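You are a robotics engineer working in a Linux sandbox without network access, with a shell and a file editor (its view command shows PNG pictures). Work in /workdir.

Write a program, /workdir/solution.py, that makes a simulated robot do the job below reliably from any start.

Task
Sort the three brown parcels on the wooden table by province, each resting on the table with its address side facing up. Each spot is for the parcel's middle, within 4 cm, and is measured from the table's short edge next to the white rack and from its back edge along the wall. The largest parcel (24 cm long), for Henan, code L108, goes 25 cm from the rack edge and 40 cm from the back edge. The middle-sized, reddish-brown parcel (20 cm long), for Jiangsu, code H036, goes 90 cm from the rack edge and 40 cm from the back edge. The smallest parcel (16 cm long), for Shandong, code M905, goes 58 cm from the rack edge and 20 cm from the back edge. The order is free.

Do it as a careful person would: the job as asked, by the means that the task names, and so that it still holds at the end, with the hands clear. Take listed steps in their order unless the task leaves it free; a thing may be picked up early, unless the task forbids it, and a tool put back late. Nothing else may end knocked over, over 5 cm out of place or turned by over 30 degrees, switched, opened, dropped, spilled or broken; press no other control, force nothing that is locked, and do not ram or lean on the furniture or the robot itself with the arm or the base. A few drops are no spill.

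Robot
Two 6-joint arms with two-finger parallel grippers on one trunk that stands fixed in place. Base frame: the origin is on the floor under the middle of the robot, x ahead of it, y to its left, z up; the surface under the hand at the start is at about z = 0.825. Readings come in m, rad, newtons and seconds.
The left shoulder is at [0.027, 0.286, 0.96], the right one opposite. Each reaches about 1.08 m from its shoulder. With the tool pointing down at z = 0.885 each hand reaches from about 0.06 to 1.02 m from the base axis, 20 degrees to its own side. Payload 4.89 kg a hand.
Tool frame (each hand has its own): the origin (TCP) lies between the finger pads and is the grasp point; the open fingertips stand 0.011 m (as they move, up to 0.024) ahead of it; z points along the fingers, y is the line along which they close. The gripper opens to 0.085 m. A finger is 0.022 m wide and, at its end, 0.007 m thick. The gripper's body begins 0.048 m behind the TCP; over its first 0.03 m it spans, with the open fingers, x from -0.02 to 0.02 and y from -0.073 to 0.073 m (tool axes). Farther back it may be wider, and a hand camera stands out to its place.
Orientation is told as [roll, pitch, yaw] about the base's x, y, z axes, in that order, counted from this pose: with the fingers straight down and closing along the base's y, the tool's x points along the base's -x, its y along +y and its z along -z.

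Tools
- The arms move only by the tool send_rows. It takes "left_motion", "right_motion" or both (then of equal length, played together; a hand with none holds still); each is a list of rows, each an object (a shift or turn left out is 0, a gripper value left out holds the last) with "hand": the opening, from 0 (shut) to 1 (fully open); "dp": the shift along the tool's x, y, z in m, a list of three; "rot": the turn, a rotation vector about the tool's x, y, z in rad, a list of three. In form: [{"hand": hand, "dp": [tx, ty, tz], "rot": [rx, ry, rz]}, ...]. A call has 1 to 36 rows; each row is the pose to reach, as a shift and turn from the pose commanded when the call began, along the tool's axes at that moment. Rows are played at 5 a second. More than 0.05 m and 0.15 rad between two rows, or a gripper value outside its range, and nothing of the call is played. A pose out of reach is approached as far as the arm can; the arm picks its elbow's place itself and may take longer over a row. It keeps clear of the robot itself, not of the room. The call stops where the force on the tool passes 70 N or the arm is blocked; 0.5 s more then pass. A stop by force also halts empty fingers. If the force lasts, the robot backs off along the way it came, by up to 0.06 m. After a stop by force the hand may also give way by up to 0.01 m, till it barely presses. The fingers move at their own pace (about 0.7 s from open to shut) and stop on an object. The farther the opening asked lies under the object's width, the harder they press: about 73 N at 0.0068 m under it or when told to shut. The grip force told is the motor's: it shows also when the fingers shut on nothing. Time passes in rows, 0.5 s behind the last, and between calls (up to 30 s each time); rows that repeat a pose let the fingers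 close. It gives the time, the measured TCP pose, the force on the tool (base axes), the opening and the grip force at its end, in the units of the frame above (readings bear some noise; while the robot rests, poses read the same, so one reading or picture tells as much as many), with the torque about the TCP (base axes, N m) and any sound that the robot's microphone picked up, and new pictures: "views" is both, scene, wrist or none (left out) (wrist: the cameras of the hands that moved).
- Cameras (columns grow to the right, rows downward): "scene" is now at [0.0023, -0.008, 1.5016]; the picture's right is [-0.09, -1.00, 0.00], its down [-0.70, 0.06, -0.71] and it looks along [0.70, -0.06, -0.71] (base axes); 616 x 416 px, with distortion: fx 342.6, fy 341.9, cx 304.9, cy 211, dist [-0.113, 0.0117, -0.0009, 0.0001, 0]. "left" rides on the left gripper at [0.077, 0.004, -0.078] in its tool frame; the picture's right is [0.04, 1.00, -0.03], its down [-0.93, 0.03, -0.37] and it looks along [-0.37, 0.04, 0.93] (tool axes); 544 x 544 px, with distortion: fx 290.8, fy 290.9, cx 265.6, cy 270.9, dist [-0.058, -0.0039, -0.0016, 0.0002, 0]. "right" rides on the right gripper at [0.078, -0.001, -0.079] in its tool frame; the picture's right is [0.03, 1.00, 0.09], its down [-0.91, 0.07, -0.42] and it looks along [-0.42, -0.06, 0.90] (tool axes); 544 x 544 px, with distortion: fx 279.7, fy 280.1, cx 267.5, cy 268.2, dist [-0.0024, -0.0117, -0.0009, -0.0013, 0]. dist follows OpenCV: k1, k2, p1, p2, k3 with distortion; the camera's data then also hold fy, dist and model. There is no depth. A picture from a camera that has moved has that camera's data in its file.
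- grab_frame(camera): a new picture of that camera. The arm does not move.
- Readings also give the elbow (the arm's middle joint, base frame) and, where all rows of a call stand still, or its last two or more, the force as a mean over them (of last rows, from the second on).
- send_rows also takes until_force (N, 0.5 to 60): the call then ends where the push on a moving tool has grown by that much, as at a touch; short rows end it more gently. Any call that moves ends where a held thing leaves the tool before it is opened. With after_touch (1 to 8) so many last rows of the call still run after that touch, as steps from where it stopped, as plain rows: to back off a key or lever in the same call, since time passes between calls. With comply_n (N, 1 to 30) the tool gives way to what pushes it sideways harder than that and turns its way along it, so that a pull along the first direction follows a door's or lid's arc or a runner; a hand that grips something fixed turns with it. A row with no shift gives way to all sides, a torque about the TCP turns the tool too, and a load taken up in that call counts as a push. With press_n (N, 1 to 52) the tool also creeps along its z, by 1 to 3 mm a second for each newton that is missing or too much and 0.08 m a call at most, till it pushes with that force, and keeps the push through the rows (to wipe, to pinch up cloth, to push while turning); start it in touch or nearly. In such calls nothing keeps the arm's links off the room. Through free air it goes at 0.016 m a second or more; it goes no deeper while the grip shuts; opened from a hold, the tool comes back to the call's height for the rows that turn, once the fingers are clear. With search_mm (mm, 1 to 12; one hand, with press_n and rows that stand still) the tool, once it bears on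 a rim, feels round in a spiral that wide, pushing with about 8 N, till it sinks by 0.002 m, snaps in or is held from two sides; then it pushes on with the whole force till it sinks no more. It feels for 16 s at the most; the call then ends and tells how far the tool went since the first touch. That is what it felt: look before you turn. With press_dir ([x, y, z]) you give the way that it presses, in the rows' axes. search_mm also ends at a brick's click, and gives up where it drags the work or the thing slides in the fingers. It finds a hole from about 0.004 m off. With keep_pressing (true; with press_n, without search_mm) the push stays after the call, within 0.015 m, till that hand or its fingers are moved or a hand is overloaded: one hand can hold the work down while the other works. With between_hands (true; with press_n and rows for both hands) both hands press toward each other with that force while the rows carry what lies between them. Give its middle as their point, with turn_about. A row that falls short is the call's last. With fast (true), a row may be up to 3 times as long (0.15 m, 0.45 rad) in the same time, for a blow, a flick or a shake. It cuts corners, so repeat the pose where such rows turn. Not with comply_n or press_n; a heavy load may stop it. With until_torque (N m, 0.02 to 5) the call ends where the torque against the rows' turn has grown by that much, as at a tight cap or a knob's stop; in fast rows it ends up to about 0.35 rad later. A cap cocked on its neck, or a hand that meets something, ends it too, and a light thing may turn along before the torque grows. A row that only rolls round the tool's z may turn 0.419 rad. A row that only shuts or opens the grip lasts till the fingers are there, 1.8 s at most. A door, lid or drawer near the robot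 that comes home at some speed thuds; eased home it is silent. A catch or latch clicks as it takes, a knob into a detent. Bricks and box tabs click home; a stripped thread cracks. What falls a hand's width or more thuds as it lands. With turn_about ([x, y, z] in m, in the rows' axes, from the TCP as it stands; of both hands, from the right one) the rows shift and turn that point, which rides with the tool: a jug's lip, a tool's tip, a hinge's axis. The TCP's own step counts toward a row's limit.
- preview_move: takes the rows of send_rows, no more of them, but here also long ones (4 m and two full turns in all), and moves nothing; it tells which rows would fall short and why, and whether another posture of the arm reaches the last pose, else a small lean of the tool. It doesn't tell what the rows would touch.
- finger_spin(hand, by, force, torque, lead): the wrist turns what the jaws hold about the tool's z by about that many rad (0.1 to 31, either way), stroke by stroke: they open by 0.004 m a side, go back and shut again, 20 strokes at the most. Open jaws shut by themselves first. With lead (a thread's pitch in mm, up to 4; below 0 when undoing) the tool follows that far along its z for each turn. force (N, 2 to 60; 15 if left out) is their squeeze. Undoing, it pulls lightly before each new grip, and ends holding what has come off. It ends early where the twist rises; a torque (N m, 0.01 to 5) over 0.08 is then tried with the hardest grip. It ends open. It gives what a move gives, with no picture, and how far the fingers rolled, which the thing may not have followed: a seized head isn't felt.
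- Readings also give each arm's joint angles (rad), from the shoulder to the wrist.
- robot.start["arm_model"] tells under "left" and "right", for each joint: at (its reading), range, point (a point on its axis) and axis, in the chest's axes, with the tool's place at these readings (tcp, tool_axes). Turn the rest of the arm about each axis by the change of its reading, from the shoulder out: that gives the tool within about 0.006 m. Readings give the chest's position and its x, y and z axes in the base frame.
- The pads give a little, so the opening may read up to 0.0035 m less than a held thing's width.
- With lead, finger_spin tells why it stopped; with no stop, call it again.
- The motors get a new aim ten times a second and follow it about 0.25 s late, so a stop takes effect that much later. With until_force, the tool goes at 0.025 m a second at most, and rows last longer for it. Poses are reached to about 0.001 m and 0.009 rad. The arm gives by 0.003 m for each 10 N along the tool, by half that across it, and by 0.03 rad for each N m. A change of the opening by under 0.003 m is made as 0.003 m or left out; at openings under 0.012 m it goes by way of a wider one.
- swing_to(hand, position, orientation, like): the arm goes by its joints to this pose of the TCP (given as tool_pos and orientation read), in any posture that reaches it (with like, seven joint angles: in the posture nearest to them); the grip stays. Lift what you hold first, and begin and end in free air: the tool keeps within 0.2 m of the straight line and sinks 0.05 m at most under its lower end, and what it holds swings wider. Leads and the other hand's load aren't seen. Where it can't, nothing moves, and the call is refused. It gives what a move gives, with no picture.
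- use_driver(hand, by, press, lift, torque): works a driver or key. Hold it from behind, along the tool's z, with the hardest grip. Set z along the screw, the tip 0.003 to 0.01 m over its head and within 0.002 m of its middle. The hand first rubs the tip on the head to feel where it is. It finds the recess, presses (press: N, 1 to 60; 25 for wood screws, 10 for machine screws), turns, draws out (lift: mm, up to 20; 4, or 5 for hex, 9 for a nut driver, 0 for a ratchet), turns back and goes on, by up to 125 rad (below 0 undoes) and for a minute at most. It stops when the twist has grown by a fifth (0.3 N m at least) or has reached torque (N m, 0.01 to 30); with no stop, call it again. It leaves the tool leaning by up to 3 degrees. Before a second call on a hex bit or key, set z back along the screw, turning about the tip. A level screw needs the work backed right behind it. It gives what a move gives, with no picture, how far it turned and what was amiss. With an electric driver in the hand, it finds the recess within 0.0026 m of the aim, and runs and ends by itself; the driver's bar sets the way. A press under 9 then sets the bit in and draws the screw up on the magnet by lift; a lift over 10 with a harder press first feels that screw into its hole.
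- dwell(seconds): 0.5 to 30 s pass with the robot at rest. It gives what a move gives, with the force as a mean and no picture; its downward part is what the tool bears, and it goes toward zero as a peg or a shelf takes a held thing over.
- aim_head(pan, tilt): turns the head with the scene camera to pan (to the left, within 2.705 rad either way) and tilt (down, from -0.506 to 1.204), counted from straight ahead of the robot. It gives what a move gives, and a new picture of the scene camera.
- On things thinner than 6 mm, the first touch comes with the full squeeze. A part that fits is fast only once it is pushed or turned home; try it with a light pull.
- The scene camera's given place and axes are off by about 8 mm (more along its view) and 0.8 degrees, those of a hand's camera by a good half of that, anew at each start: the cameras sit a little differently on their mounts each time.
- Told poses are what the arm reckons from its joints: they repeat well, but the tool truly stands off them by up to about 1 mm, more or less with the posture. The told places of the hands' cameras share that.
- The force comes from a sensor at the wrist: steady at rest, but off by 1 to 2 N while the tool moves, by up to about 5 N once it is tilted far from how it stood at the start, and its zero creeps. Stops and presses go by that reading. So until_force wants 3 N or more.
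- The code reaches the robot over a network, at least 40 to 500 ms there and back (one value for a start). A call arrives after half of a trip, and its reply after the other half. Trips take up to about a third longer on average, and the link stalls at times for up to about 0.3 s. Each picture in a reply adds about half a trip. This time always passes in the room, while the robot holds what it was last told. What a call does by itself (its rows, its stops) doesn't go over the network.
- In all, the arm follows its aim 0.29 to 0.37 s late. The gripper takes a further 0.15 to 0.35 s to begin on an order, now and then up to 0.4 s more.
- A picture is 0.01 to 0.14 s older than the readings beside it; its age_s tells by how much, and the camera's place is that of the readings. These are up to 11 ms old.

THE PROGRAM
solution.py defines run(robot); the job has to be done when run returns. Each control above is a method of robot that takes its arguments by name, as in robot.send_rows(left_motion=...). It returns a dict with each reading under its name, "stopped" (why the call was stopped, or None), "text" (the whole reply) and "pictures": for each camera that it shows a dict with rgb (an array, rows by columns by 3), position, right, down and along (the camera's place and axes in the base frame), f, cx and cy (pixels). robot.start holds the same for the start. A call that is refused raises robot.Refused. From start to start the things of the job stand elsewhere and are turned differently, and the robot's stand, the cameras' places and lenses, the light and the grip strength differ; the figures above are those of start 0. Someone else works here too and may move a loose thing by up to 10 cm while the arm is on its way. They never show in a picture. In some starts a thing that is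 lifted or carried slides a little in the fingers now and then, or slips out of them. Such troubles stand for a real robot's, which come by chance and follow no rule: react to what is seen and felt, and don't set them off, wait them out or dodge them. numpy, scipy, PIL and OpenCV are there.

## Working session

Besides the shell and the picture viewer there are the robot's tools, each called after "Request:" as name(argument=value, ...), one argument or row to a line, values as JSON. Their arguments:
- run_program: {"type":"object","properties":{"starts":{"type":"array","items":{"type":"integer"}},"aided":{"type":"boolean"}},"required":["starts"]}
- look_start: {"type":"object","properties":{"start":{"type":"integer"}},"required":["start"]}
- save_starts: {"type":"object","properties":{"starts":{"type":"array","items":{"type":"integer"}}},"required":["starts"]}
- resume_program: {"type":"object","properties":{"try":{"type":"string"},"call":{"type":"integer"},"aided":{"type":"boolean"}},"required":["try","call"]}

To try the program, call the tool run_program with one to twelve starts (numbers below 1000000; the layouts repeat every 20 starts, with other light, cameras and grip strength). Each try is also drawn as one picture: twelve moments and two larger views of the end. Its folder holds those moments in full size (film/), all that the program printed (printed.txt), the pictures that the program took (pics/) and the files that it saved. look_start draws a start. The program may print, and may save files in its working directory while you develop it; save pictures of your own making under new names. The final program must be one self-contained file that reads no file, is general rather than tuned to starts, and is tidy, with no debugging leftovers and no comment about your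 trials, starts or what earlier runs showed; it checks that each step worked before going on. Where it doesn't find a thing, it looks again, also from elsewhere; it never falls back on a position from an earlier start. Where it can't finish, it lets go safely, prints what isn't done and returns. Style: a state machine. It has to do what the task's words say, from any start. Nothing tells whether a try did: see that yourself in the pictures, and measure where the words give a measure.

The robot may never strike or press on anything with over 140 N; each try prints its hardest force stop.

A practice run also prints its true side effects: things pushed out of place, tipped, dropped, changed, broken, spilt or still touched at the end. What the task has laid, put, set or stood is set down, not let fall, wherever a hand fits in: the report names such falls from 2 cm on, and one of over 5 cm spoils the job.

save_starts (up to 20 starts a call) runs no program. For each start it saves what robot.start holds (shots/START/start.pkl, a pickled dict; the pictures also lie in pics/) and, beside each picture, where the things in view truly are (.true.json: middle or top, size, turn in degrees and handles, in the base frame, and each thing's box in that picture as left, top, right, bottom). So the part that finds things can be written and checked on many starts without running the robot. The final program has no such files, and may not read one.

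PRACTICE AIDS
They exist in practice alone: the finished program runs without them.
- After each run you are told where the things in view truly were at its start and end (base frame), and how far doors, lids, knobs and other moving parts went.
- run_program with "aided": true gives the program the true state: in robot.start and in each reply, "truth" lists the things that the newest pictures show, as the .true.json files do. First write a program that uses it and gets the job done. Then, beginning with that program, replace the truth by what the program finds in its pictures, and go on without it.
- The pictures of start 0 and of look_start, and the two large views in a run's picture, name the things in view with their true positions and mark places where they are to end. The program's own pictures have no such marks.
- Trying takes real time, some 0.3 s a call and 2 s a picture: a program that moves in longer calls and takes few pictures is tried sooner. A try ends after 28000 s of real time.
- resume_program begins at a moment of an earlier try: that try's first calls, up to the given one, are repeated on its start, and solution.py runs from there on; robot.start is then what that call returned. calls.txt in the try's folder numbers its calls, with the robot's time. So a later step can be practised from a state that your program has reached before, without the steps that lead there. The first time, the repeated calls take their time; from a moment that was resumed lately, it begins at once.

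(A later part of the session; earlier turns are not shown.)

```bash
cd /workdir/dev && cat p0_head.py p1_see.py
```

```text
"""Sort three parcels to their spots on the table by pushing them.

The parcels are wider than the jaws, so they stay on the table, address side up, and are slid
with two open fingers laid against a side face. The job is a state machine (class Sorter):

    PARK -> MEASURE -> SURVEY -> PLAN -> APPROACH -> LOWER -> PUSH -> WITHDRAW -> SURVEY ...

Lengths are in metres and places in the robot's base frame. "Table coordinates" are (u, v):
the distances from the table's rack edge and from its back edge.
"""
import heapq
from dataclasses import dataclass, replace
from enum import Enum, auto
from functools import cache, partial, reduce
from itertools import count, pairwise, permutations, product

import cv2
import numpy as np
from scipy import ndimage, optimize
from scipy.spatial.distance import cdist
from scipy.spatial.transform import Rotation, Slerp

# Each parcel's size (length, width, height) and its spot in table coordinates.
SIZES = {
    "Henan L108": (0.238, 0.161, 0.113),
    "Jiangsu H036": (0.205, 0.139, 0.120),
    "Shandong M905": (0.160, 0.105, 0.075),
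}
SPOTS = {
    "Henan L108": (0.25, 0.40),
    "Jiangsu H036": (0.90, 0.40),
    "Shandong M905": (0.58, 0.20),
}
TOLERANCE = 0.04         # what the task allows
GOOD_ENOUGH = 0.015      # nearer than this to its spot, a parcel is left alone
SURE = 0.3               # least agreement between a found parcel and the pictures
MAX_STROKES = 30
MAX_TROUBLES = 16

USUAL_TABLE_HEIGHT = (0.75, 0.02)  # first guess and its doubt; the true height is felt

# The room, in table coordinates and heights over the table top.
WALL_V = 0.0
RACK_SIDE_U = (-0.115, -0.05)
RACK_FRONT_V = 0.605
RACK_BAY_Z = (0.07, 0.565)
CLUTTER_HEIGHT = 0.24    # other things on the table count as columns this tall
PLATE_EDGE = (0.17, 0.81)  # front (x) and top (z) of the plate that carries the arms

MAP_CELL = 0.005         # step of the map of other things
MARGIN = 0.012           # least distance kept from loose things and the rack
COMFORT = 0.04           # further distance that is kept where there is room
HOVER = 0.145            # of the fingertips over the table before they go down beside a parcel
GAP = 0.01               # least distance of the fingers from a parcel as they go down beside it
CROSS_OVER = 0.2         # how far a hand may work beyond the table's middle
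SPARE_REACH = 0.008      # an arm never stretches closer than this to its full length
MAX_OPENING = 0.085
TOUCH_FORCE = 4.0
JAM_FORCE = 14.0
PUSH_FORCE = 24.0

HANDS = ("left", "right")
UP = np.array([0.0, 0.0, 1.0])
FINGERS_DOWN = np.diag([-1.0, 1.0, -1.0])


def turn(axis, angle):
    return Rotation.from_euler(axis, angle).as_matrix()


def unit(vectors):
    return vectors / (np.linalg.norm(vectors, axis=-1, keepdims=True) + 1e-12)


def at_height(xy, z):
    xy = np.asarray(xy, float)
    return np.concatenate([xy, np.broadcast_to(z, xy.shape[:-1])[..., None]], -1)


def plane_axes(yaw):
    """Rows: the x and y axes of a level frame turned by yaw."""
    return np.array([[np.cos(yaw), np.sin(yaw)], [-np.sin(yaw), np.cos(yaw)]])


def box_distance(*excess):
    """Signed distance to a box, from how far a point lies outside it along each axis."""
    outside = np.sqrt(sum(np.maximum(e, 0) ** 2 for e in excess))
    return outside + np.minimum(reduce(np.maximum, excess), 0)


@dataclass(frozen=True, eq=False)
class Table:
    corner: np.ndarray   # where the rack edge meets the back edge
    yaw: float           # direction of u
    size: np.ndarray     # along u and v
    z: float

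    def local(self, points):
        return (points[..., :2] - self.corner) @ plane_axes(self.yaw).T

    def place(self, uv):
        return self.corner + np.asarray(uv) @ plane_axes(self.yaw)

    def beyond_edge(self, points):
        return (np.abs(self.local(points) - self.size / 2) - self.size / 2).max(-1)


@dataclass(frozen=True, eq=False)
class Parcel:
    name: str
    size: np.ndarray
    xy: np.ndarray
    yaw: float           # direction of the long side
    label: np.ndarray    # two opposite corners of the label, along the length and the width
    skew: float = 0.0    # by which the label is stuck on askew

    @property
    def pose(self):
        return np.append(self.xy, self.yaw)

    @property
    def label_is_up(self):
        return np.prod((self.label[2:] - self.label[:2]) / self.size[:2]) > 0.2

    def corners(self, z, grow=0.0):
        return box_corners(self.pose[None], self.size + grow, z)[0]

    def excess(self, points):
        """How far points lie outside the footprint, along the length and the width."""
        local = (points[..., :2] - self.xy) @ plane_axes(self.yaw).T
        return np.moveaxis(np.abs(local) - self.size[:2] / 2, -1, 0)

    def hides(self, points, eye, z, grow=0.012):
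        """Whether the lines from the eye to the points pass through or close by this parcel."""
        middle, axes = at_height(self.xy, z + self.size[2] / 2), turn("z", self.yaw)
        start, way, half = (eye - middle) @ axes, (points - eye) @ axes + 1e-9, self.size / 2 + grow
        near, far = np.sort([(-half - start) / way, (half - start) / way], axis=0)
        return np.maximum(near.max(-1), 0) < np.minimum(far.min(-1), 1)


def placed(local, poses):
    """Points (n, k, 2) given in level frames (x, y, yaw), in the base frame."""
    return poses[:, None, :2] + local @ plane_axes(poses[:, 2]).transpose(2, 0, 1)


def box_corners(poses, size, z):
    """Corners (n, 8, 3) of a box at poses (n, 3): the foot counter-clockwise, then the top."""
    xy = placed(np.array([[1, 1], [-1, 1], [-1, -1], [1, -1]]) * size[:2] / 2, poses)
    return np.concatenate([at_height(xy, z), at_height(xy, z + size[2])], 1)


# ---------------------------------------------------------------------------------- seeing

def sample(image, pixels):
    return ndimage.map_coordinates(image, [pixels[..., 1], pixels[..., 0]], order=1,
                                   mode="nearest")


class View:
    """An undistorted picture with its camera.

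    `pale` is each pixel's share of blue, scaled so that the table's wood is 0 and white or grey
    things are 1. Cardboard lies between the two, whatever the light and the colour cast. A
    close-up shows too little to find that scale, and borrows the `tones` of a wider view.
    """

    def __init__(self, picture, mount, robot_balls, tones=None):
        self.told_axes = np.array([picture[k] for k in ("right", "down", "along")], float)
        self.told_position = np.array(picture["position"], float)
        self.set_mount(mount)
        rgb = self._undistort(picture)
        self.shape = rgb.shape[:2]
        self.usable &= ~self._covered_by(*robot_balls)

        warm, blue = (rgb[..., 0] + rgb[..., 1]) / 2 + 0.5, rgb[..., 2]
        self.tones = wood, grey, black = tones or self._find_tones(warm, blue / warm)
        self.pale = np.where(warm < black, 1.0, (blue / warm - wood) / (grey - wood))
        self.extra_blue = blue - wood * warm

    @staticmethod
    def _find_tones(warm, share):
        """The share of blue in wood and in grey things, and the brightness that counts as black."""
        lit = share[warm > 0.5 * np.median(warm)]
        wood = np.median(lit[lit < np.percentile(lit, 4) + 0.15])
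        grey = max(np.median(lit[lit >= min(0.75, np.percentile(lit, 95))]), wood + 0.5)
        return wood, grey, np.median(warm[(share < wood + 0.1 * (grey - wood)) & (warm > 5)]) / 4

    def _undistort(self, picture, border=30):
        self.focal = np.array([picture["f"], picture.get("fy", picture["f"])])
        self.centre = np.array([picture["cx"], picture["cy"]]) + border
        lens, ideal = np.diag([*self.focal, 1.0]), np.diag([*self.focal, 1.0])
        lens[:2, 2], ideal[:2, 2] = self.centre - border, self.centre
        rows, cols = picture["rgb"].shape[:2]
        x, y = cv2.initUndistortRectifyMap(
            lens, np.array(picture.get("dist", np.zeros(5)), float), None, ideal,
            (cols + 2 * border, rows + 2 * border), cv2.CV_32FC1)
        self.usable = ndimage.binary_erosion((x > 0) & (x < cols - 1) & (y > 0) & (y < rows - 1))
        smooth = cv2.GaussianBlur(picture["rgb"].astype(np.float32), (0, 0), 0.7)
        return cv2.remap(smooth, x, y, cv2.INTER_LINEAR)

    def set_mount(self, mount):
        """Correct the told camera pose by a small turn and shift in the camera's own axes."""
        self.axes = Rotation.from_rotvec(mount[:3]).as_matrix() @ self.told_axes
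        self.position = self.told_position + mount[3:] @ self.told_axes

    def depth(self, points):
        return (points - self.position) @ self.axes[2]

    def project(self, points):
        seen = (points - self.position) @ self.axes.T
        return seen[..., :2] / np.maximum(seen[..., 2:], 0.01) * self.focal + self.centre

    def rays(self, pixels):
        return at_height((pixels - self.centre) / self.focal, 1.0) @ self.axes

    def on_plane(self, pixels, z):
        rays = self.rays(pixels)
        return self.position + rays * (z - self.position[2]) / np.minimum(rays[..., 2:], -0.01)

    def pixel_grid(self, step=1):
        return np.stack(np.meshgrid(np.arange(step // 2, self.shape[1], step),
                                    np.arange(step // 2, self.shape[0], step)), -1)

    def _covered_by(self, centres, radii):
        rays = self.rays(self.pixel_grid(4))
        rays /= np.linalg.norm(rays, axis=-1, keepdims=True)
        offsets = centres - self.position
        distance = np.linalg.norm(offsets, axis=1)
        outer = distance > radii + 0.01
        spread = np.arcsin(radii[outer] / distance[outer]) + 0.04
        covered = (rays @ (offsets / distance[:, None])[outer].T > np.cos(spread)).any(-1)
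        return cv2.resize(covered.astype(np.uint8), self.shape[::-1]) > 0

    def outline(self, points, grow=0):
        """Mask of the convex body with these corners, widened by so many pixels."""
        mask = np.zeros(self.shape, np.uint8)
        hull = cv2.convexHull(np.round(self.project(points)).astype(np.int32))
        cv2.fillConvexPoly(mask, hull, 1)
        if grow:
            cv2.polylines(mask, [hull], True, 1, 2 * grow)
        return mask > 0

    def wood_edge(self):
        """Pixels on the border of the largest patch of wood, where the colour changes most."""
        wood = ndimage.binary_opening((cv2.blur(self.pale, (3, 3)) < 0.18) & self.usable,
                                      iterations=2)
        borders, _ = cv2.findContours(wood.astype(np.uint8), cv2.RETR_EXTERNAL,
                                      cv2.CHAIN_APPROX_NONE)
        if not borders:
            return np.empty((0, 2))
        border = max(borders, key=cv2.contourArea)[:, 0].astype(float)
        hull = cv2.convexHull(border.astype(np.float32))
        along = np.roll(border, -5, 0) - np.roll(border, 5, 0)
        outward = along[:, ::-1] * [-1, 1] / (np.linalg.norm(along, axis=1)[:, None] + 1e-9)
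        outer = [i for i in range(0, len(border), 3)
                 if cv2.pointPolygonTest(hull, tuple(border[i]), True) < 12]
        border, outward = border[outer], outward[outer]
        steps = np.arange(-3, 6.01, 0.25)
        across = border[:, None] + steps[:, None] * outward[:, None]
        rise = ndimage.gaussian_filter1d(sample(self.extra_blue, across), 3, axis=1, order=1)
        real = (sample(self.usable.astype(np.float32), across).min(1) > 0.5) & (
            sample(self.pale, across[:, -1]) > 0.28)
        return (border + steps[rise.argmax(1), None] * outward)[real]


def fit_table(views, z, z_doubt):
    """Fit one rectangle to the table's edges in all views, along with each camera's mounting
    error. Gives the table and the mounts, or None where the edges don't make a table."""
    edges = {name: view.wood_edge() for name, view in views.items()}
    if len(edges["scene"]) < 60:
        return None
    rough = views["scene"].on_plane(edges["scene"], z)[:, :2]
    yaw = min(np.pi / 2 + np.radians(np.arange(-30, 31)), key=lambda a: np.prod(
        np.ptp(np.percentile(rough @ plane_axes(a).T, [3, 97], axis=0), axis=0)))
    low, high = np.percentile(rough @ plane_axes(yaw).T, [3, 97], axis=0)
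    guess = np.concatenate([low @ plane_axes(yaw), [yaw], high - low, [z],
                            np.zeros(6 * len(views))])
    mount_doubt = np.array([0.009, 0.009, 0.009, 0.005, 0.005, 0.009])
    doubt = np.concatenate([[0.3] * 5, [z_doubt]] + [
        mount_doubt * (1.0 if name == "scene" else 0.55) for name in views])

    def unpack(x):
        mounts = dict(zip(views, x[6:].reshape(-1, 6)))
        for name, view in views.items():
            view.set_mount(mounts[name])
        points = np.concatenate([view.on_plane(edges[name], x[5])
                                 for name, view in views.items()])
        return Table(x[:2], x[2], x[3:5], x[5]), mounts, points

    def misfit(x, outlier):
        table, _, points = unpack(x)
        off = table.beyond_edge(points)
        return np.append(0.5 * off / np.hypot(outlier, off), (x - guess) / doubt)

    x = guess
    for outlier in (0.04, 0.012, 0.004):
        x = optimize.least_squares(misfit, x, args=(outlier,), x_scale=0.01, max_nfev=30).x
    table, mounts, points = unpack(x)
    uv = table.local(points)
    rack, back, _, front = (np.abs(np.hstack([uv, uv - table.size])) < 0.006).sum(0)
    if min(rack, back, front) < 12 or np.any(table.size < np.max(list(SPOTS.values()), 0)):
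        return None
    return table, mounts


class BoxMatcher:
    """Scores poses of a labelled box by how well its faces match the views' colours."""

    SIDE, TOP, LABEL, ROUGH_TOP, SEEN = range(5)

    def __init__(self, views, table):
        self.views, self.table = views, table
        self.evidence = [self._evidence(view) for view in views]
        self.ignore([])

    def _evidence(self, view):
        """For each kind of face, how much each pixel speaks for (+) or against (-) it."""
        table = self.table
        ground = view.on_plane(view.pixel_grid(), table.z)
        uv, eye = table.local(ground), table.local(view.position)
        wall_u = eye[0] + (uv[..., 0] - eye[0]) * eye[1] / np.maximum(eye[1] - uv[..., 1], 1e-3)
        # The floor has the colour of cardboard, so only the table and the wall serve as backdrop.
        wall = (uv[..., 1] < 0) & (wall_u > RACK_SIDE_U[1]) & (wall_u < table.size[0])
        seen = view.usable & (wall | (table.beyond_edge(ground) < 0))
        grey = np.clip((view.pale - 0.65) / 0.15, 0, 1)
        side = (1 - grey) * np.clip((view.pale - 0.10) / 0.10, -1, 1) - 0.5 * grey
        top = (1 - grey) * np.clip((view.pale - 0.24) / 0.10, -1, 1) - 0.5 * grey
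        # The wall is as grey as a label, so in front of it grey is no sign of one.
        label = grey * (2 - wall) - 1
        layers = [side, top, label - top, top + 0.5 * grey, np.ones_like(grey)]
        return np.stack(layers) * seen

    def ignore(self, parcels):
        """Leave out the pixels that these parcels account for."""
        self.sums = []
        for view, evidence in zip(self.views, self.evidence):
            for parcel in parcels:
                evidence = evidence * ~view.outline(parcel.corners(self.table.z), grow=1)
            self.sums.append(np.pad(evidence, ((0, 0), (0, 0), (1, 0))).cumsum(2))

    def _sum_over(self, faces, layer):
        """Evidence within the faces (..., 4, 3) that turn toward a camera. The evidence is summed
        up along its rows already, so it is enough to find where rows enter and leave a face."""
        normal = np.cross(faces[..., 1, :] - faces[..., 0, :], faces[..., 2, :] - faces[..., 1, :])
        parts = (np.arange(32) + 0.5) / 32
        total = np.zeros(faces.shape[:-2])
        for view, sums in zip(self.views, self.sums):
            shown = (((view.position - faces[..., 0, :]) * normal).sum(-1) > 0) & (
                view.depth(faces).min(-1) > 0.03)
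            x, y = view.project(faces[shown]).T[..., None]
            first, last = np.clip([y.min(0), y.max(0)], 0, view.shape[0] - 1)
            rows = first + parts * (last - first)
            along = (rows - y) / (np.roll(y, 1, 0) - y + 1e-9)
            cuts, on_border = x + along * (np.roll(x, 1, 0) - x), np.abs(along - 0.5) <= 0.5
            left, right = (sample(sums[layer], np.stack([column + 0.5, rows], -1)) for column in (
                cuts.min(0, where=on_border, initial=view.shape[1]),
                cuts.max(0, where=on_border, initial=-1)))
            total[shown] += ((right - left) * (last - first)).mean(1)
        return total

    def _box_sum(self, poses, size, side, top):
        corners = box_corners(poses, size, self.table.z)
        sides = corners[:, [[0, 1, 5, 4], [1, 2, 6, 5], [2, 3, 7, 6], [3, 0, 4, 7]]]
        return self._sum_over(sides, side).sum(1) + self._sum_over(corners[:, 4:], top)

    def _scores(self, fits, size):
        """Each fit is a row of pose, skew and label corners."""
        poses, labels = fits[:, :3], fits[:, [[6, 7], [4, 7], [4, 5], [6, 5]]]
        faces = at_height(placed(labels, poses + fits[:, 3:4] * UP), self.table.z + size[2])
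        return self._box_sum(poses, size, self.SIDE, self.TOP) + self._sum_over(faces, self.LABEL)

    def score(self, parcel):
        return self._scores(np.r_[parcel.pose, parcel.skew, parcel.label][None], parcel.size)[0]

    def agreement(self, parcel):
        """From -1 (only wood shows where the parcel should be) to 1 (all of it matches)."""
        area = self._box_sum(parcel.pose[None], parcel.size, self.SEEN, self.SEEN)[0]
        return self.score(parcel) / (area + 300)

    def refine(self, parcel):
        """Climb to the best pose and label outline near the given ones."""
        moves = np.diag([1.0, 1, 10, 10, 1, 1, 1, 1])
        box_alone = np.hstack([plane_axes(parcel.yaw), np.zeros((2, 2)), -np.eye(2), -np.eye(2)])
        moves = np.vstack([moves, box_alone, moves[2] - moves[3]])
        moves = np.vstack([np.zeros(8), moves, -moves])
        half = parcel.size[:2] / 2
        x, step = np.r_[parcel.pose, parcel.skew, parcel.label], 0.008
        while step > 0.0004:
            fits = x + moves * step
            fits[:, 3:] = np.clip(fits[:, 3:], np.r_[-0.12, -half, 0, 0], np.r_[0.12, 0, 0, half])
            best = self._scores(fits, parcel.size).argmax()
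            x, step = fits[best], step if best else step / 2
        return replace(parcel, xy=x[:2], yaw=x[2], skew=x[3], label=x[4:])

    def search(self, name, places):
        """The best pose of this parcel near any of the places."""
        size, found = np.array(SIZES[name]), []
        label = np.append(-size[:2], size[:2]) / 3
        for yaw in np.arange(6) * np.pi / 6:
            rough = self._box_sum(at_height(places, yaw), size, self.SIDE, self.ROUGH_TOP)
            found.append(self.refine(Parcel(name, size, places[rough.argmax()], yaw, label)))
        return max(found, key=self.score)

    def track(self, parcels):
        """Refit each parcel near where it is thought to be. Gives them and their agreements."""
        parcels, agreements = dict(parcels), {}
        for name in parcels:
            self.ignore([other for other in parcels.values() if other.name != name])
            parcels[name] = self.refine(parcels[name])
            agreements[name] = self.agreement(parcels[name])
        return parcels, agreements


def table_grid(table, step):
    u, v = (np.arange(step / 2, extent, step) for extent in table.size)
    return table.place(np.stack(np.meshgrid(u, v, indexing="ij"), -1))


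def find_parcels(views, table):
    """Find three boxes anywhere on the table and tell them apart by their sizes."""
    matcher = BoxMatcher(views, table)
    places, boxes = table_grid(table, 0.025).reshape(-1, 2), []
    for name in SIZES:
        boxes.append(matcher.search(name, places))
        matcher.ignore(boxes)
        places = places[box_distance(*boxes[-1].excess(places)) > 0.04]
    fits = {}
    for box in boxes:
        matcher.ignore([other for other in boxes if other is not box])
        for name in SIZES:
            parcel = matcher.search(name, box.xy[None])
            fits[box, name] = parcel, max(matcher.score(parcel), 1.0)
    order = max(permutations(boxes),
                key=lambda order: np.prod([fits[key][1] for key in zip(order, SIZES)]))
    return matcher.track({name: fits[box, name][0] for box, name in zip(order, SIZES)})


def colours_at(points, view, parcels, z):
    """How pale a view is at these points; nan where it misses them or a parcel may hide them."""
    pixels = view.project(points)
    seen = (sample(view.usable.astype(np.float32), pixels) > 0.5) & (view.depth(points) > 0.03)
    for parcel in parcels:
        seen &= ~parcel.hides(points, view.position, z)
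    return np.where(seen, sample(view.pale, pixels), np.nan)


def has_moved(parcel, others, views, z):
    """Whether some view shows wood well within the parcel's top, or brown well within its label."""
    def shows(low, high, skew, palest, share):
        inner = np.linspace(low + 0.02, high - 0.02, 15)
        grid = np.stack(np.meshgrid(*inner.T), -1).reshape(1, -1, 2)
        points = at_height(placed(grid, parcel.pose[None] + skew * UP), top)
        return any((colours_at(points, view, others, z) < palest).mean() > share
                   for view in views if view.position[2] > top + 0.06)

    half, top = parcel.size[:2] / 2, z + parcel.size[2]
    return shows(-half, half, 0.0, palest=0.1, share=0.04) or parcel.label_is_up and shows(
        parcel.label[:2], parcel.label[2:], parcel.skew, palest=0.55, share=0.1)


def find_clutter(views, table, parcels, witnesses):
    """Map of other things on the table: cells where no view shows bare wood and so many views
    show something that is neither a parcel nor the robot."""
    cells = at_height(table_grid(table, MAP_CELL), table.z)
    pale = np.array([colours_at(cells, view, parcels.values(), table.z) for view in views])
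    taken = ~(pale < 0.25).any(0) & ((pale >= 0.25).sum(0) >= witnesses)
    return ndimage.binary_opening(taken & (table.beyond_edge(cells) < -0.01), np.ones((4, 4)))
```

```bash
cd /workdir/dev && cat p2_arm.py p3_plan.py
```

```text
# ------------------------------------------------------------------------ arms and obstacles

def fingertip_reach(opening):
    """How far the fingertips stand ahead of the TCP; they swing forward as the jaws close."""
    return np.sqrt(0.057 ** 2 - (opening / 2 - 0.005) ** 2) - 0.032


def hand_balls(opening):
    """Balls (x, y, z, radius) in the tool frame that cover the gripper and its camera."""
    pad, tip = opening / 2 + 0.0035, fingertip_reach(opening)
    finger = np.array([[0.006, pad, tip - 0.004, 0.006], [-0.006, pad, tip - 0.004, 0.006],
                       [0, pad + 0.003, tip - 0.022, 0.014], [0, pad + 0.01, tip - 0.048, 0.02],
                       [0, 0.054, -0.066, 0.024], [0, 0.04, -0.09, 0.03]])
    body = [[0, 0, -0.105, 0.061], [0, 0, -0.165, 0.056], [0.083, 0, -0.088, 0.02]]
    return np.vstack([finger, finger * [1, -1, 1, 1], body])


class Arm:
    """Where an arm's links lie for a pose of its tool, with the elbow up."""

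    def __init__(self, hand, start):
        model = start["arm_model"][hand]
        base, shoulder, _, elbow, wrist, knuckle, flange = np.array(model["point"])
        hinge = np.array(model["axis"][1])
        self.side = 1 if hand == "left" else -1
        self.base = base + start["chest position"]
        self.upper = np.linalg.norm(np.cross(elbow - shoulder, hinge))
        self.fore = np.linalg.norm(wrist - elbow)
        self.offset = abs((knuckle - base) @ hinge)
        to_tcp = np.array(model["tcp"]) - knuckle
        self.hand_length = abs(to_tcp @ model["axis"][6])
        self.wrist_length = abs((flange - knuckle) @ model["axis"][5])

    def _wrist(self, tcp, axes):
        """For tool places (..., 3) and axes: where the three wrist joints lie, from the hand
        inward, and the normal of the upright plane in which the arm folds."""
        head = tcp - self.hand_length * axes[..., 2]
        dx, dy, _ = np.moveaxis(head - self.base, -1, 0)
        bearing = np.arctan2(dy, dx) + self.side * np.arcsin(
            self.offset / np.maximum(np.hypot(dx, dy), self.offset))
        across = np.stack([-np.sin(bearing), np.cos(bearing), 0 * bearing], -1)
        knuckle = head - self.wrist_length * unit(np.cross(axes[..., 2], across))
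        return head, knuckle, knuckle + self.side * self.offset * across, across

    def slack(self, tcp, axes):
        """How much reach is left at each pose; below 0 where the arm can't take it."""
        head, knuckle, wrist, _ = self._wrist(tcp, axes)
        in_range = (np.linalg.norm((head - self.base)[..., :2], axis=-1) > 0.2) & (
            ((head - knuckle) * axes[..., 0]).sum(-1) < 0.85 * self.wrist_length)
        span = np.linalg.norm(wrist - self.base, axis=-1)
        return np.where(in_range, self.upper + self.fore - span, -1.0)

    def balls(self, tcp, axes, opening=MAX_OPENING):
        """Centres (..., k, 3) and radii (k) of balls that cover the arm at each pose."""
        head, knuckle, wrist, across = self._wrist(tcp, axes)
        span = np.linalg.norm(wrist - self.base, axis=-1, keepdims=True)
        line, inward = (wrist - self.base) / span, knuckle - wrist
        part = (span ** 2 + self.upper ** 2 - self.fore ** 2) / (2 * span)
        elbow = self.base + part * line + np.cross(line, across) * np.sqrt(
            np.maximum(self.upper ** 2 - part ** 2, 0))
        links = [(head, 0.06), (knuckle, 0.058), (wrist, 0.055), ((wrist + knuckle) / 2, 0.048),
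                 (elbow, 0.07), (elbow + inward, 0.078)]
        links += [(wrist + t * (elbow - wrist), 0.05) for t in np.linspace(0.14, 0.84, 6)]
        links += [(self.base + inward + t * (elbow - self.base), 0.064 if t else 0.08)
                  for t in np.linspace(0, 0.85, 6)]
        hand = hand_balls(opening)
        centres = np.concatenate([tcp[..., None, :] + hand[:, :3] @ np.swapaxes(axes, -1, -2),
                                  np.stack([centre for centre, _ in links], -2)], -2)
        return centres, np.append(hand[:, 3], [radius for _, radius in links])


class Room:
    """Distances to the wall, the rack and the things on the table. `snags` are the places where
    a hand has been held up before. `leeway` is the part of the margin that may be given up."""

    BORDER = 60

    def __init__(self, table, clutter, snags=(), leeway=0.0):
        self.table, self.snags, self.leeway = table, np.reshape(snags, (-1, 2)), leeway
        taken = np.pad(clutter, self.BORDER)
        outside, inside = map(ndimage.distance_transform_edt, (~taken, taken))
        self.clutter_distance = (outside - inside) * MAP_CELL if taken.any() else 1.0 + inside

    def to_clutter(self, uv):
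        index = np.clip(uv / MAP_CELL + self.BORDER, 0, np.array(self.clutter_distance.shape) - 1)
        return self.clutter_distance[tuple(np.moveaxis(index.astype(int), -1, 0))]

    def snags_near(self, xy):
        return (np.linalg.norm(xy[..., None, :] - self.snags, axis=-1) < 0.04).sum(-1)

    def clearance(self, centres, radii, parcels, wall_v=WALL_V):
        """Free room round each set of balls (..., k, 3), beyond the margin that must be kept."""
        uv = self.table.local(centres)
        u, v, z = uv[..., 0], uv[..., 1], centres[..., 2] - self.table.z
        (inner, outer), (low, high) = RACK_SIDE_U, RACK_BAY_Z
        gaps = [
            box_distance(np.maximum(inner - u, u - outer), v - RACK_FRONT_V),
            box_distance(u - outer, v - RACK_FRONT_V, np.minimum(z - low, high - z)),
            box_distance(centres[..., 0] - PLATE_EDGE[0], centres[..., 2] - PLATE_EDGE[1]),
            box_distance(self.to_clutter(uv), z - CLUTTER_HEIGHT),
        ] + [box_distance(*parcel.excess(centres), z - parcel.size[2]) for parcel in parcels]
        nearest = np.minimum(reduce(np.minimum, gaps) - MARGIN, v - wall_v)
        return (nearest - radii).min(-1) + self.leeway


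def through(waypoints, step=0.03, turn_step=0.12):
    """Closely spaced tool places and axes along straight lines through (place, axes) poses."""
    places, axes = [], []
    for (p0, a0), (p1, a1) in pairwise(waypoints):
        angle = Rotation.from_matrix(a0.T @ a1).magnitude()
        count = int(max(np.linalg.norm(p1 - p0) / step, angle / turn_step)) + 1
        parts = np.arange(1, count + 1) / count
        places.append(p0 + parts[:, None] * (p1 - p0))
        axes.append(Slerp([0, 1], Rotation.from_matrix([a0, a1]))(parts).as_matrix())
    return np.concatenate(places), np.concatenate(axes)


def ways_up(arm, low, high):
    """Ways from a pose near the table to one high over it: rise, drawing back a little."""
    place, axes = low
    back = at_height((arm.base - place)[:2], 0.0)
    back /= np.linalg.norm(back)
    return [[low, (place + rise * UP + draw * back, axes), high]
            for rise, draw in product((0.05, 0.11, 0.18), (0.0, 0.04, 0.10))]


def ways_round_post(arm, low, high):
    """Ways out of the rack: swing backward, fold the arm, then swing forward inside the post."""
    place, axes = low
    out = place - arm.base

    def swung(offset, angle):
        about_base = turn("z", arm.side * angle)
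        return arm.base + about_base @ offset, about_base @ axes

    ahead = -arm.side * np.arctan2(out[1], out[0])
    ways = []
    for back, radius in product((0.0, 0.2, 0.4, 0.6, 0.8), (0.23, 0.28)):
        folded = at_height(out[:2] * radius / np.linalg.norm(out[:2]), out[2] + 0.12)
        ways.append([swung(out, angle) for angle in np.linspace(0, back, 4)]
                    + [swung(folded, angle) for angle in np.linspace(back, ahead, 6)] + [high])
    return ways


def crowding(clearance):
    return 4 * np.maximum(1 - clearance / COMFORT, 0) ** 2


def safest_way(ways, arm, room, parcels, other_arm):
    """The way with the most room. Gives it, the least clearance on each of its legs, and whether
    it is free: in reach, and no closer to anything than is allowed or than its ends already are."""
    def judge(way):
        legs = [through([a, a, b], step=0.015) for a, b in pairwise(way)]
        places, axes = map(np.concatenate, zip(*legs))
        (centres, radii), slack = arm.balls(places, axes), arm.slack(places, axes)
        apart = np.linalg.norm(centres[:, :, None] - other_arm[0], axis=-1) - other_arm[1]
        free = np.minimum(room.clearance(centres, radii, parcels),
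                          (apart.min(-1) - radii).min(-1))
        fault = max(0, min(0, free[0], free[-1]) - 0.006 - free.min(),
                    min(SPARE_REACH / 2, slack[0]) - slack.min())
        cost = np.linalg.norm(np.diff(places, axis=0), axis=1) @ (1 + 3 * crowding(free[1:] / 2))
        firsts = np.cumsum([0] + [len(leg[0]) for leg in legs[:-1]])
        return cost + 1e4 * fault, way, np.minimum.reduceat(free, firsts), fault == 0

    return min(map(judge, ways), key=lambda verdict: verdict[0])[1:]


# -------------------------------------------------------------------------- planning pushes

@dataclass(frozen=True, eq=False)
class Contact:
    """One way, or an array of ways, of laying two fingers against a side face. They are given
    in a frame on the floor under the parcel's middle, whose x is the heading of the push."""
    axes: np.ndarray
    offset: np.ndarray
    rise: np.ndarray     # from there up to where the fingertips pass over all parcels
    opening: float

    def __getitem__(self, index):
        return Contact(self.axes[index], self.offset[index], self.rise[index], self.opening)

    @property
    def tilt(self):
        return np.arccos(np.minimum(-self.axes[..., 2, 2], 1.0))

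    def tool(self, track, gap=0.0):
        """Tool places and axes along a track (n, 3) of the parcel's x, y and heading."""
        frames = turn("z", track[:, 2:])
        offsets = np.einsum("nij,...j->...ni", frames, self.offset - [gap, 0, 0])
        return at_height(track[:, :2], 0.0) + offsets, frames @ self.axes[..., None, :, :]

    def pushed_to(self, place, axes):
        """The parcel's x, y and heading when the tool has this pose."""
        forward = axes @ self.axes[0]
        heading = np.arctan2(forward[1], forward[0])
        return np.append(place[:2] - self.offset[:2] @ plane_axes(heading), heading)


@dataclass(frozen=True, eq=False)
class Stroke:
    """One push without letting go."""
    name: str
    hand: str
    contact: Contact
    gap: float           # between fingers and face while the hand goes down
    track: np.ndarray

    @property
    def entry(self):
        """The tool's pose when it has come down beside the parcel."""
        places, axes = self.contact.tool(self.track[:1], self.gap)
        return places[0], axes[0]


@cache
def contacts(depth, height, z, opening, aside):
    """The hand poses to try on a face, so far to the left of its middle. A hand may lean over the
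    parcel or along the face, which lends reach and keeps the wrist off the wall and the rack."""
    found, leans = [], np.array([0, 0.5, 1, -0.5, -1]) * (0.5 if aside else 0.4)
    for flip, over, along in product((0, np.pi), leans[:3], leans):
        axes = turn("y", over) @ turn("x", along) @ turn("z", flip) @ FINGERS_DOWN
        tips = np.array([[-0.011 * np.cos(flip), y * (opening / 2 + 0.0035),
                          fingertip_reach(opening)] for y in (-1, 1)]) @ axes.T
        lower, upper = tips[tips[:, 2].argsort()]
        bite = 0.025 - 0.025 * abs(along)
        offset = np.array([-depth / 2 - upper[0] - bite * np.tan(over), aside,
                           z + height - bite - upper[2]])
        found.append((axes, offset, z + HOVER - offset[2] - lower[2]))
    return Contact(*map(np.array, zip(*found)), opening)


def arcs(start, bends, lengths):
    """Tracks (bends, lengths, 3) from a place and heading, each of one curvature."""
    turned = np.outer(bends, lengths)
    chord, mean = lengths * np.sinc(turned / (2 * np.pi)), start[2] + turned / 2
    return start + np.stack([chord * np.cos(mean), chord * np.sin(mean), turned], -1)


def arc_to(starts, target):
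    """Curvature and length of the arcs that lead from places and headings to a target."""
    way = target - starts[..., :2]
    chord = np.linalg.norm(way, axis=-1) + 1e-6
    off = (np.arctan2(way[..., 1], way[..., 0]) - starts[..., 2] + np.pi) % (2 * np.pi) - np.pi
    return 2 * np.sin(off) / chord, chord / np.maximum(np.sinc(off / np.pi), 1e-6)


class PushPlanner:
    """Searches, cheapest first, for strokes that slide one parcel to an acceptable place.

    Two spread fingers in the middle of a face steer a parcel like a cart: it follows straight
    lines and wide arcs without any need of friction at the fingers. Where room is so short
    that leeway is granted, it may also be nudged off the middle, which swings it round.
    """

    FACES = np.outer(np.arange(4), [0, 0, np.pi / 2])   # from a parcel's pose to its four headings
    STEP, LONGEST, LONGEST_NUDGE, MOST_TURN = 0.015, 0.42, 0.07, 0.9
    STROKE_COST = 0.2    # costs are in metres of easy pushing
    DRIFT = 0.05         # how far a parcel may stray for each metre pushed

    def __init__(self, room, arms, parcel, others):
        self.room, self.arms, self.parcel, self.others = room, arms, parcel, others
        self.sides = (0, -0.5, 0.5, -1, 1) if room.leeway else (0,)
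        self.spot = room.table.place(SPOTS[parcel.name])
        self.diagonal = np.linalg.norm(parcel.size[:2])
        self.most_bend = 1 / (1.2 * self.diagonal)
        foot = box_corners(np.zeros((1, 3)), parcel.size, 0.0)[0, :4, :2]
        self.rim = np.linspace(foot, np.roll(foot, 1, 0), 7, endpoint=False).reshape(1, -1, 2)
        # A corner that swings a little into the wall just slides along it.
        rearmost = room.table.local(parcel.corners(0.0))[:, 1].min()
        self.wall_v = min(WALL_V, rearmost) - 0.01 + room.leeway

    def parcel_room(self, poses):
        table = self.room.table
        points = at_height(placed(self.rim, poses.reshape(-1, 3)), table.z + 0.06)
        free = self.room.clearance(points, 0.0, self.others, self.wall_v)
        return np.minimum(free, 0.025 - table.beyond_edge(points).max(-1)).reshape(poses.shape[:-1])

    def _hand_room(self, hand, contact, track, gap=0.0):
        arm, table = self.arms[hand], self.room.table
        tcp, axes = contact.tool(track, gap)
        return reduce(np.minimum, [
            self.room.clearance(*arm.balls(tcp, axes, contact.opening), self.others),
            arm.slack(tcp + contact.rise[:, None, None] * UP, axes) - SPARE_REACH,
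            arm.side * (table.local(tcp)[..., 0] - table.size[0] / 2) + CROSS_OVER])

    def _entries(self, hand, contact, start, caution):
        """The best few contacts with which a hand can go down: they, their gaps and costs."""
        tcp, axes = contact.tool(start[None])
        to_wall = -plane_axes(self.room.table.yaw)[1] @ axes[:, 0, :2]
        contact = contact[(to_wall[:, 0] < 0.35) & (to_wall[:, 2] > -0.1)]
        behind = arcs(start, [0.0], np.array([0.0, -GAP, -2 * GAP]))[0]
        free = np.minimum.accumulate(self._hand_room(hand, contact, behind), axis=1)
        cost = (self.STROKE_COST + 0.2 * contact.tilt + caution * crowding(free[:, 1])
                + 0.5 * self.room.snags_near(tcp[0, 0, :2]))
        best = [k for k in cost.argsort() if free[k, 1] > 0][:3]
        return contact[best], np.where(free[best, 2] > GAP, 2 * GAP, GAP), cost[best]

    def _choices(self, start, face, side):
        """Contacts, curvatures and lengths of strokes at a place on a face (side: -1 to 1)."""
        (depth, width), height = np.roll(self.parcel.size[:2], face), self.parcel.size[2]
        aside = side * (width / 2 - 0.03)
        opening = 0.02 if side else min(MAX_OPENING, width - 0.045)
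        contact = contacts(depth, height, self.room.table.z, opening, aside)
        if side:
            return (contact, np.array([-5.5 * aside / self.diagonal ** 2]),
                    np.arange(0, self.LONGEST_NUDGE, self.STEP))
        bend, length = arc_to(start, self.spot)
        bends = np.append([0, -0.5, 0.5, -1, 1], np.clip(bend / self.most_bend, -1, 1))
        step = max(length / np.ceil(length / self.STEP), self.STEP / 2)
        return contact, bends * self.most_bend, np.arange(0, self.LONGEST, step)

    def _fan(self, pose, face, side, caution):
        """All strokes on one part of a face: their costs, end poses and descriptions."""
        start = pose + self.FACES[face]
        contact, bends, lengths = self._choices(start, face, side)
        tracks, free = arcs(start, bends, lengths), None
        for hand in HANDS:
            options, gaps, entry_cost = self._entries(hand, contact, start, caution)
            if not len(gaps):
                continue
            if free is None:
                free = self.parcel_room(tracks - self.FACES[face])
            fits = np.logical_and.accumulate((free > min(0, free[0, 0]) - 0.001) & (
                np.abs(tracks[..., 2] - start[2]) < self.MOST_TURN), axis=1)
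            hand_room, snags = np.full((len(gaps),) + fits.shape, -1.0), np.zeros(fits.shape)
            hand_room[:, fits] = self._hand_room(hand, options, tracks[fits])
            snags[fits] = self.room.snags_near(options[0].tool(tracks[fits])[0][:, :2])
            rate = (1 + 0.3 * options.tilt[:, None, None] + (bends[:, None] * self.diagonal) ** 2
                    + 6 * snags + crowding(free - self.DRIFT * lengths) + crowding(hand_room))
            cost = (entry_cost[:, None, None] + 0.04 * crowding(hand_room)
                    + lengths[1] * np.where(hand_room > 0, rate, np.inf).cumsum(2))
            best, cost = cost.argmin(0), cost.min(0)
            each = [(hand, options[k], gap) for k, gap in enumerate(gaps)]
            for arc, end in np.argwhere(np.isfinite(cost) & (lengths > 0)):
                yield (cost[arc, end], tracks[arc, end] - self.FACES[face],
                       (*each[best[arc, end]], tracks[arc, :end + 1]))

    def _search(self, end_cost, guess, patience=200):
        """Gives the cost and the strokes, or (inf, []). end_cost prices ending at each of some
        poses, and guess tells how much it would still cost to go on from them."""
        def cell(poses):
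            return list(map(tuple, np.round((poses - self.parcel.pose) / [0.02, 0.02, 0.2])))

        best, tie = (end_cost(self.parcel.pose[None])[0], []), count()
        queue, done = [(0.0, next(tie), 0.0, (0, 0, 0), self.parcel.pose, [])], set()
        while queue and queue[0][0] < best[0] and len(done) < patience:
            _, _, spent, key, pose, strokes = heapq.heappop(queue)
            if key in done:
                continue
            done.add(key)
            # Later strokes begin from a less certain pose, so they want more room.
            found = [stroke for face, side in product(range(4), self.sides)
                     for stroke in self._fan(pose, face, side, caution=0.3 if strokes else 0.1)]
            if not found:
                continue
            costs, poses, more = zip(*found)
            costs, poses = spent + np.array(costs), np.array(poses)
            totals = costs + end_cost(poses)
            if totals.min() < best[0]:
                best = totals.min(), strokes + [more[totals.argmin()]]
                patience = min(patience, len(done) + 20)
            for rank, *node, stroke in zip(costs + guess(poses), costs, cell(poses), poses, more):
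                heapq.heappush(queue, (rank, next(tie), *node, strokes + [stroke]))
        return best[0], [Stroke(self.parcel.name, *stroke) for stroke in best[1]]

    def to_spot(self):
        def miss(poses):
            return np.linalg.norm(poses[:, :2] - self.spot, axis=1)

        def end_cost(poses):
            return np.where(miss(poses) < 0.7 * TOLERANCE, 0.3 * (miss(poses) / GOOD_ENOUGH) ** 2,
                            np.inf)

        def guess(poses):
            bend, length = arc_to(poses[:, None] + self.FACES, self.spot)
            direct = ((np.abs(bend) < self.most_bend) & (length < self.LONGEST)).any(1)
            return 1.5 * (miss(poses) + self.STROKE_COST * (2 - direct))

        ends = product(*(self.spot[:, None] + [-0.018, 0, 0.018]), np.arange(8) * 0.4)
        if self.parcel_room(np.array(list(ends))).max() < 0:
            return np.inf, []
        return self._search(end_cost, guess)

    def away_from(self, places, distances):
        """Strokes that leave the parcel at least so far from each of the places."""
        def free(poses):
            return (cdist(poses[:, :2], places) - distances).min(1) - self.diagonal / 2 - MARGIN

        def end_cost(poses):
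            return np.where(free(poses) > 0, 0.05 * crowding(free(poses)), np.inf)

        def guess(poses):
            return self.STROKE_COST + 2 * np.maximum(-free(poses), 0)

        return self._search(end_cost, guess)


class JobPlanner:
    """Chooses the order of the parcels, and clears the way where they block each other."""

    def __init__(self, room, arms, parcels):
        self.table, self.parcels = room.table, parcels
        self.planner = partial(PushPlanner, room, arms)
        self.to_spot = cache(self._to_spot)

    def _to_spot(self, name, placed_before=frozenset(), alone=False):
        others = [replace(other, xy=self.table.place(SPOTS[other.name]))
                  if other.name in placed_before else other
                  for other in self.parcels.values() if other.name != name and not alone]
        return self.planner(self.parcels[name], others).to_spot()

    def best_order(self, names):
        """The cheapest order in which each of these parcels can reach its spot, or None."""
        def cost(order):
            return sum(self.to_spot(name, frozenset(order[:i]))[0] for i, name in enumerate(order))

        order = min(permutations(names), key=cost)
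        return order if np.isfinite(cost(order)) else None

    def make_way(self, name):
        """Strokes that take another parcel out of the way that this one would go."""
        strokes = self.to_spot(name, alone=True)[1]
        path = np.concatenate([stroke.track[:, :2] for stroke in strokes])
        hand_path = np.concatenate([s.contact.tool(s.track, s.gap)[0][:, :2] for s in strokes])
        widths = np.repeat([np.linalg.norm(self.parcels[name].size[:2]) / 2, 0.08], len(path))
        for blocker in (parcel for parcel in self.parcels.values() if parcel.name != name):
            others = [parcel for parcel in self.parcels.values() if parcel is not blocker]
            aside = self.planner(blocker, others).away_from(np.vstack([path, hand_path]), widths)[1]
            if aside:
                return aside
        return []

    def next_strokes(self, names):
        """The strokes for the parcel that should move next; none if nothing can be done."""
        order = self.best_order(names)
        if order is None:
            names = [name for name in names if self.to_spot(name, alone=True)[1]]
            order = self.best_order(names)
        if order is None:
            for name in names:
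                if strokes := self.make_way(name):
                    return strokes
        for name in order or names:
            if strokes := self.to_spot(name, frozenset())[1]:
                return strokes
        return []
```

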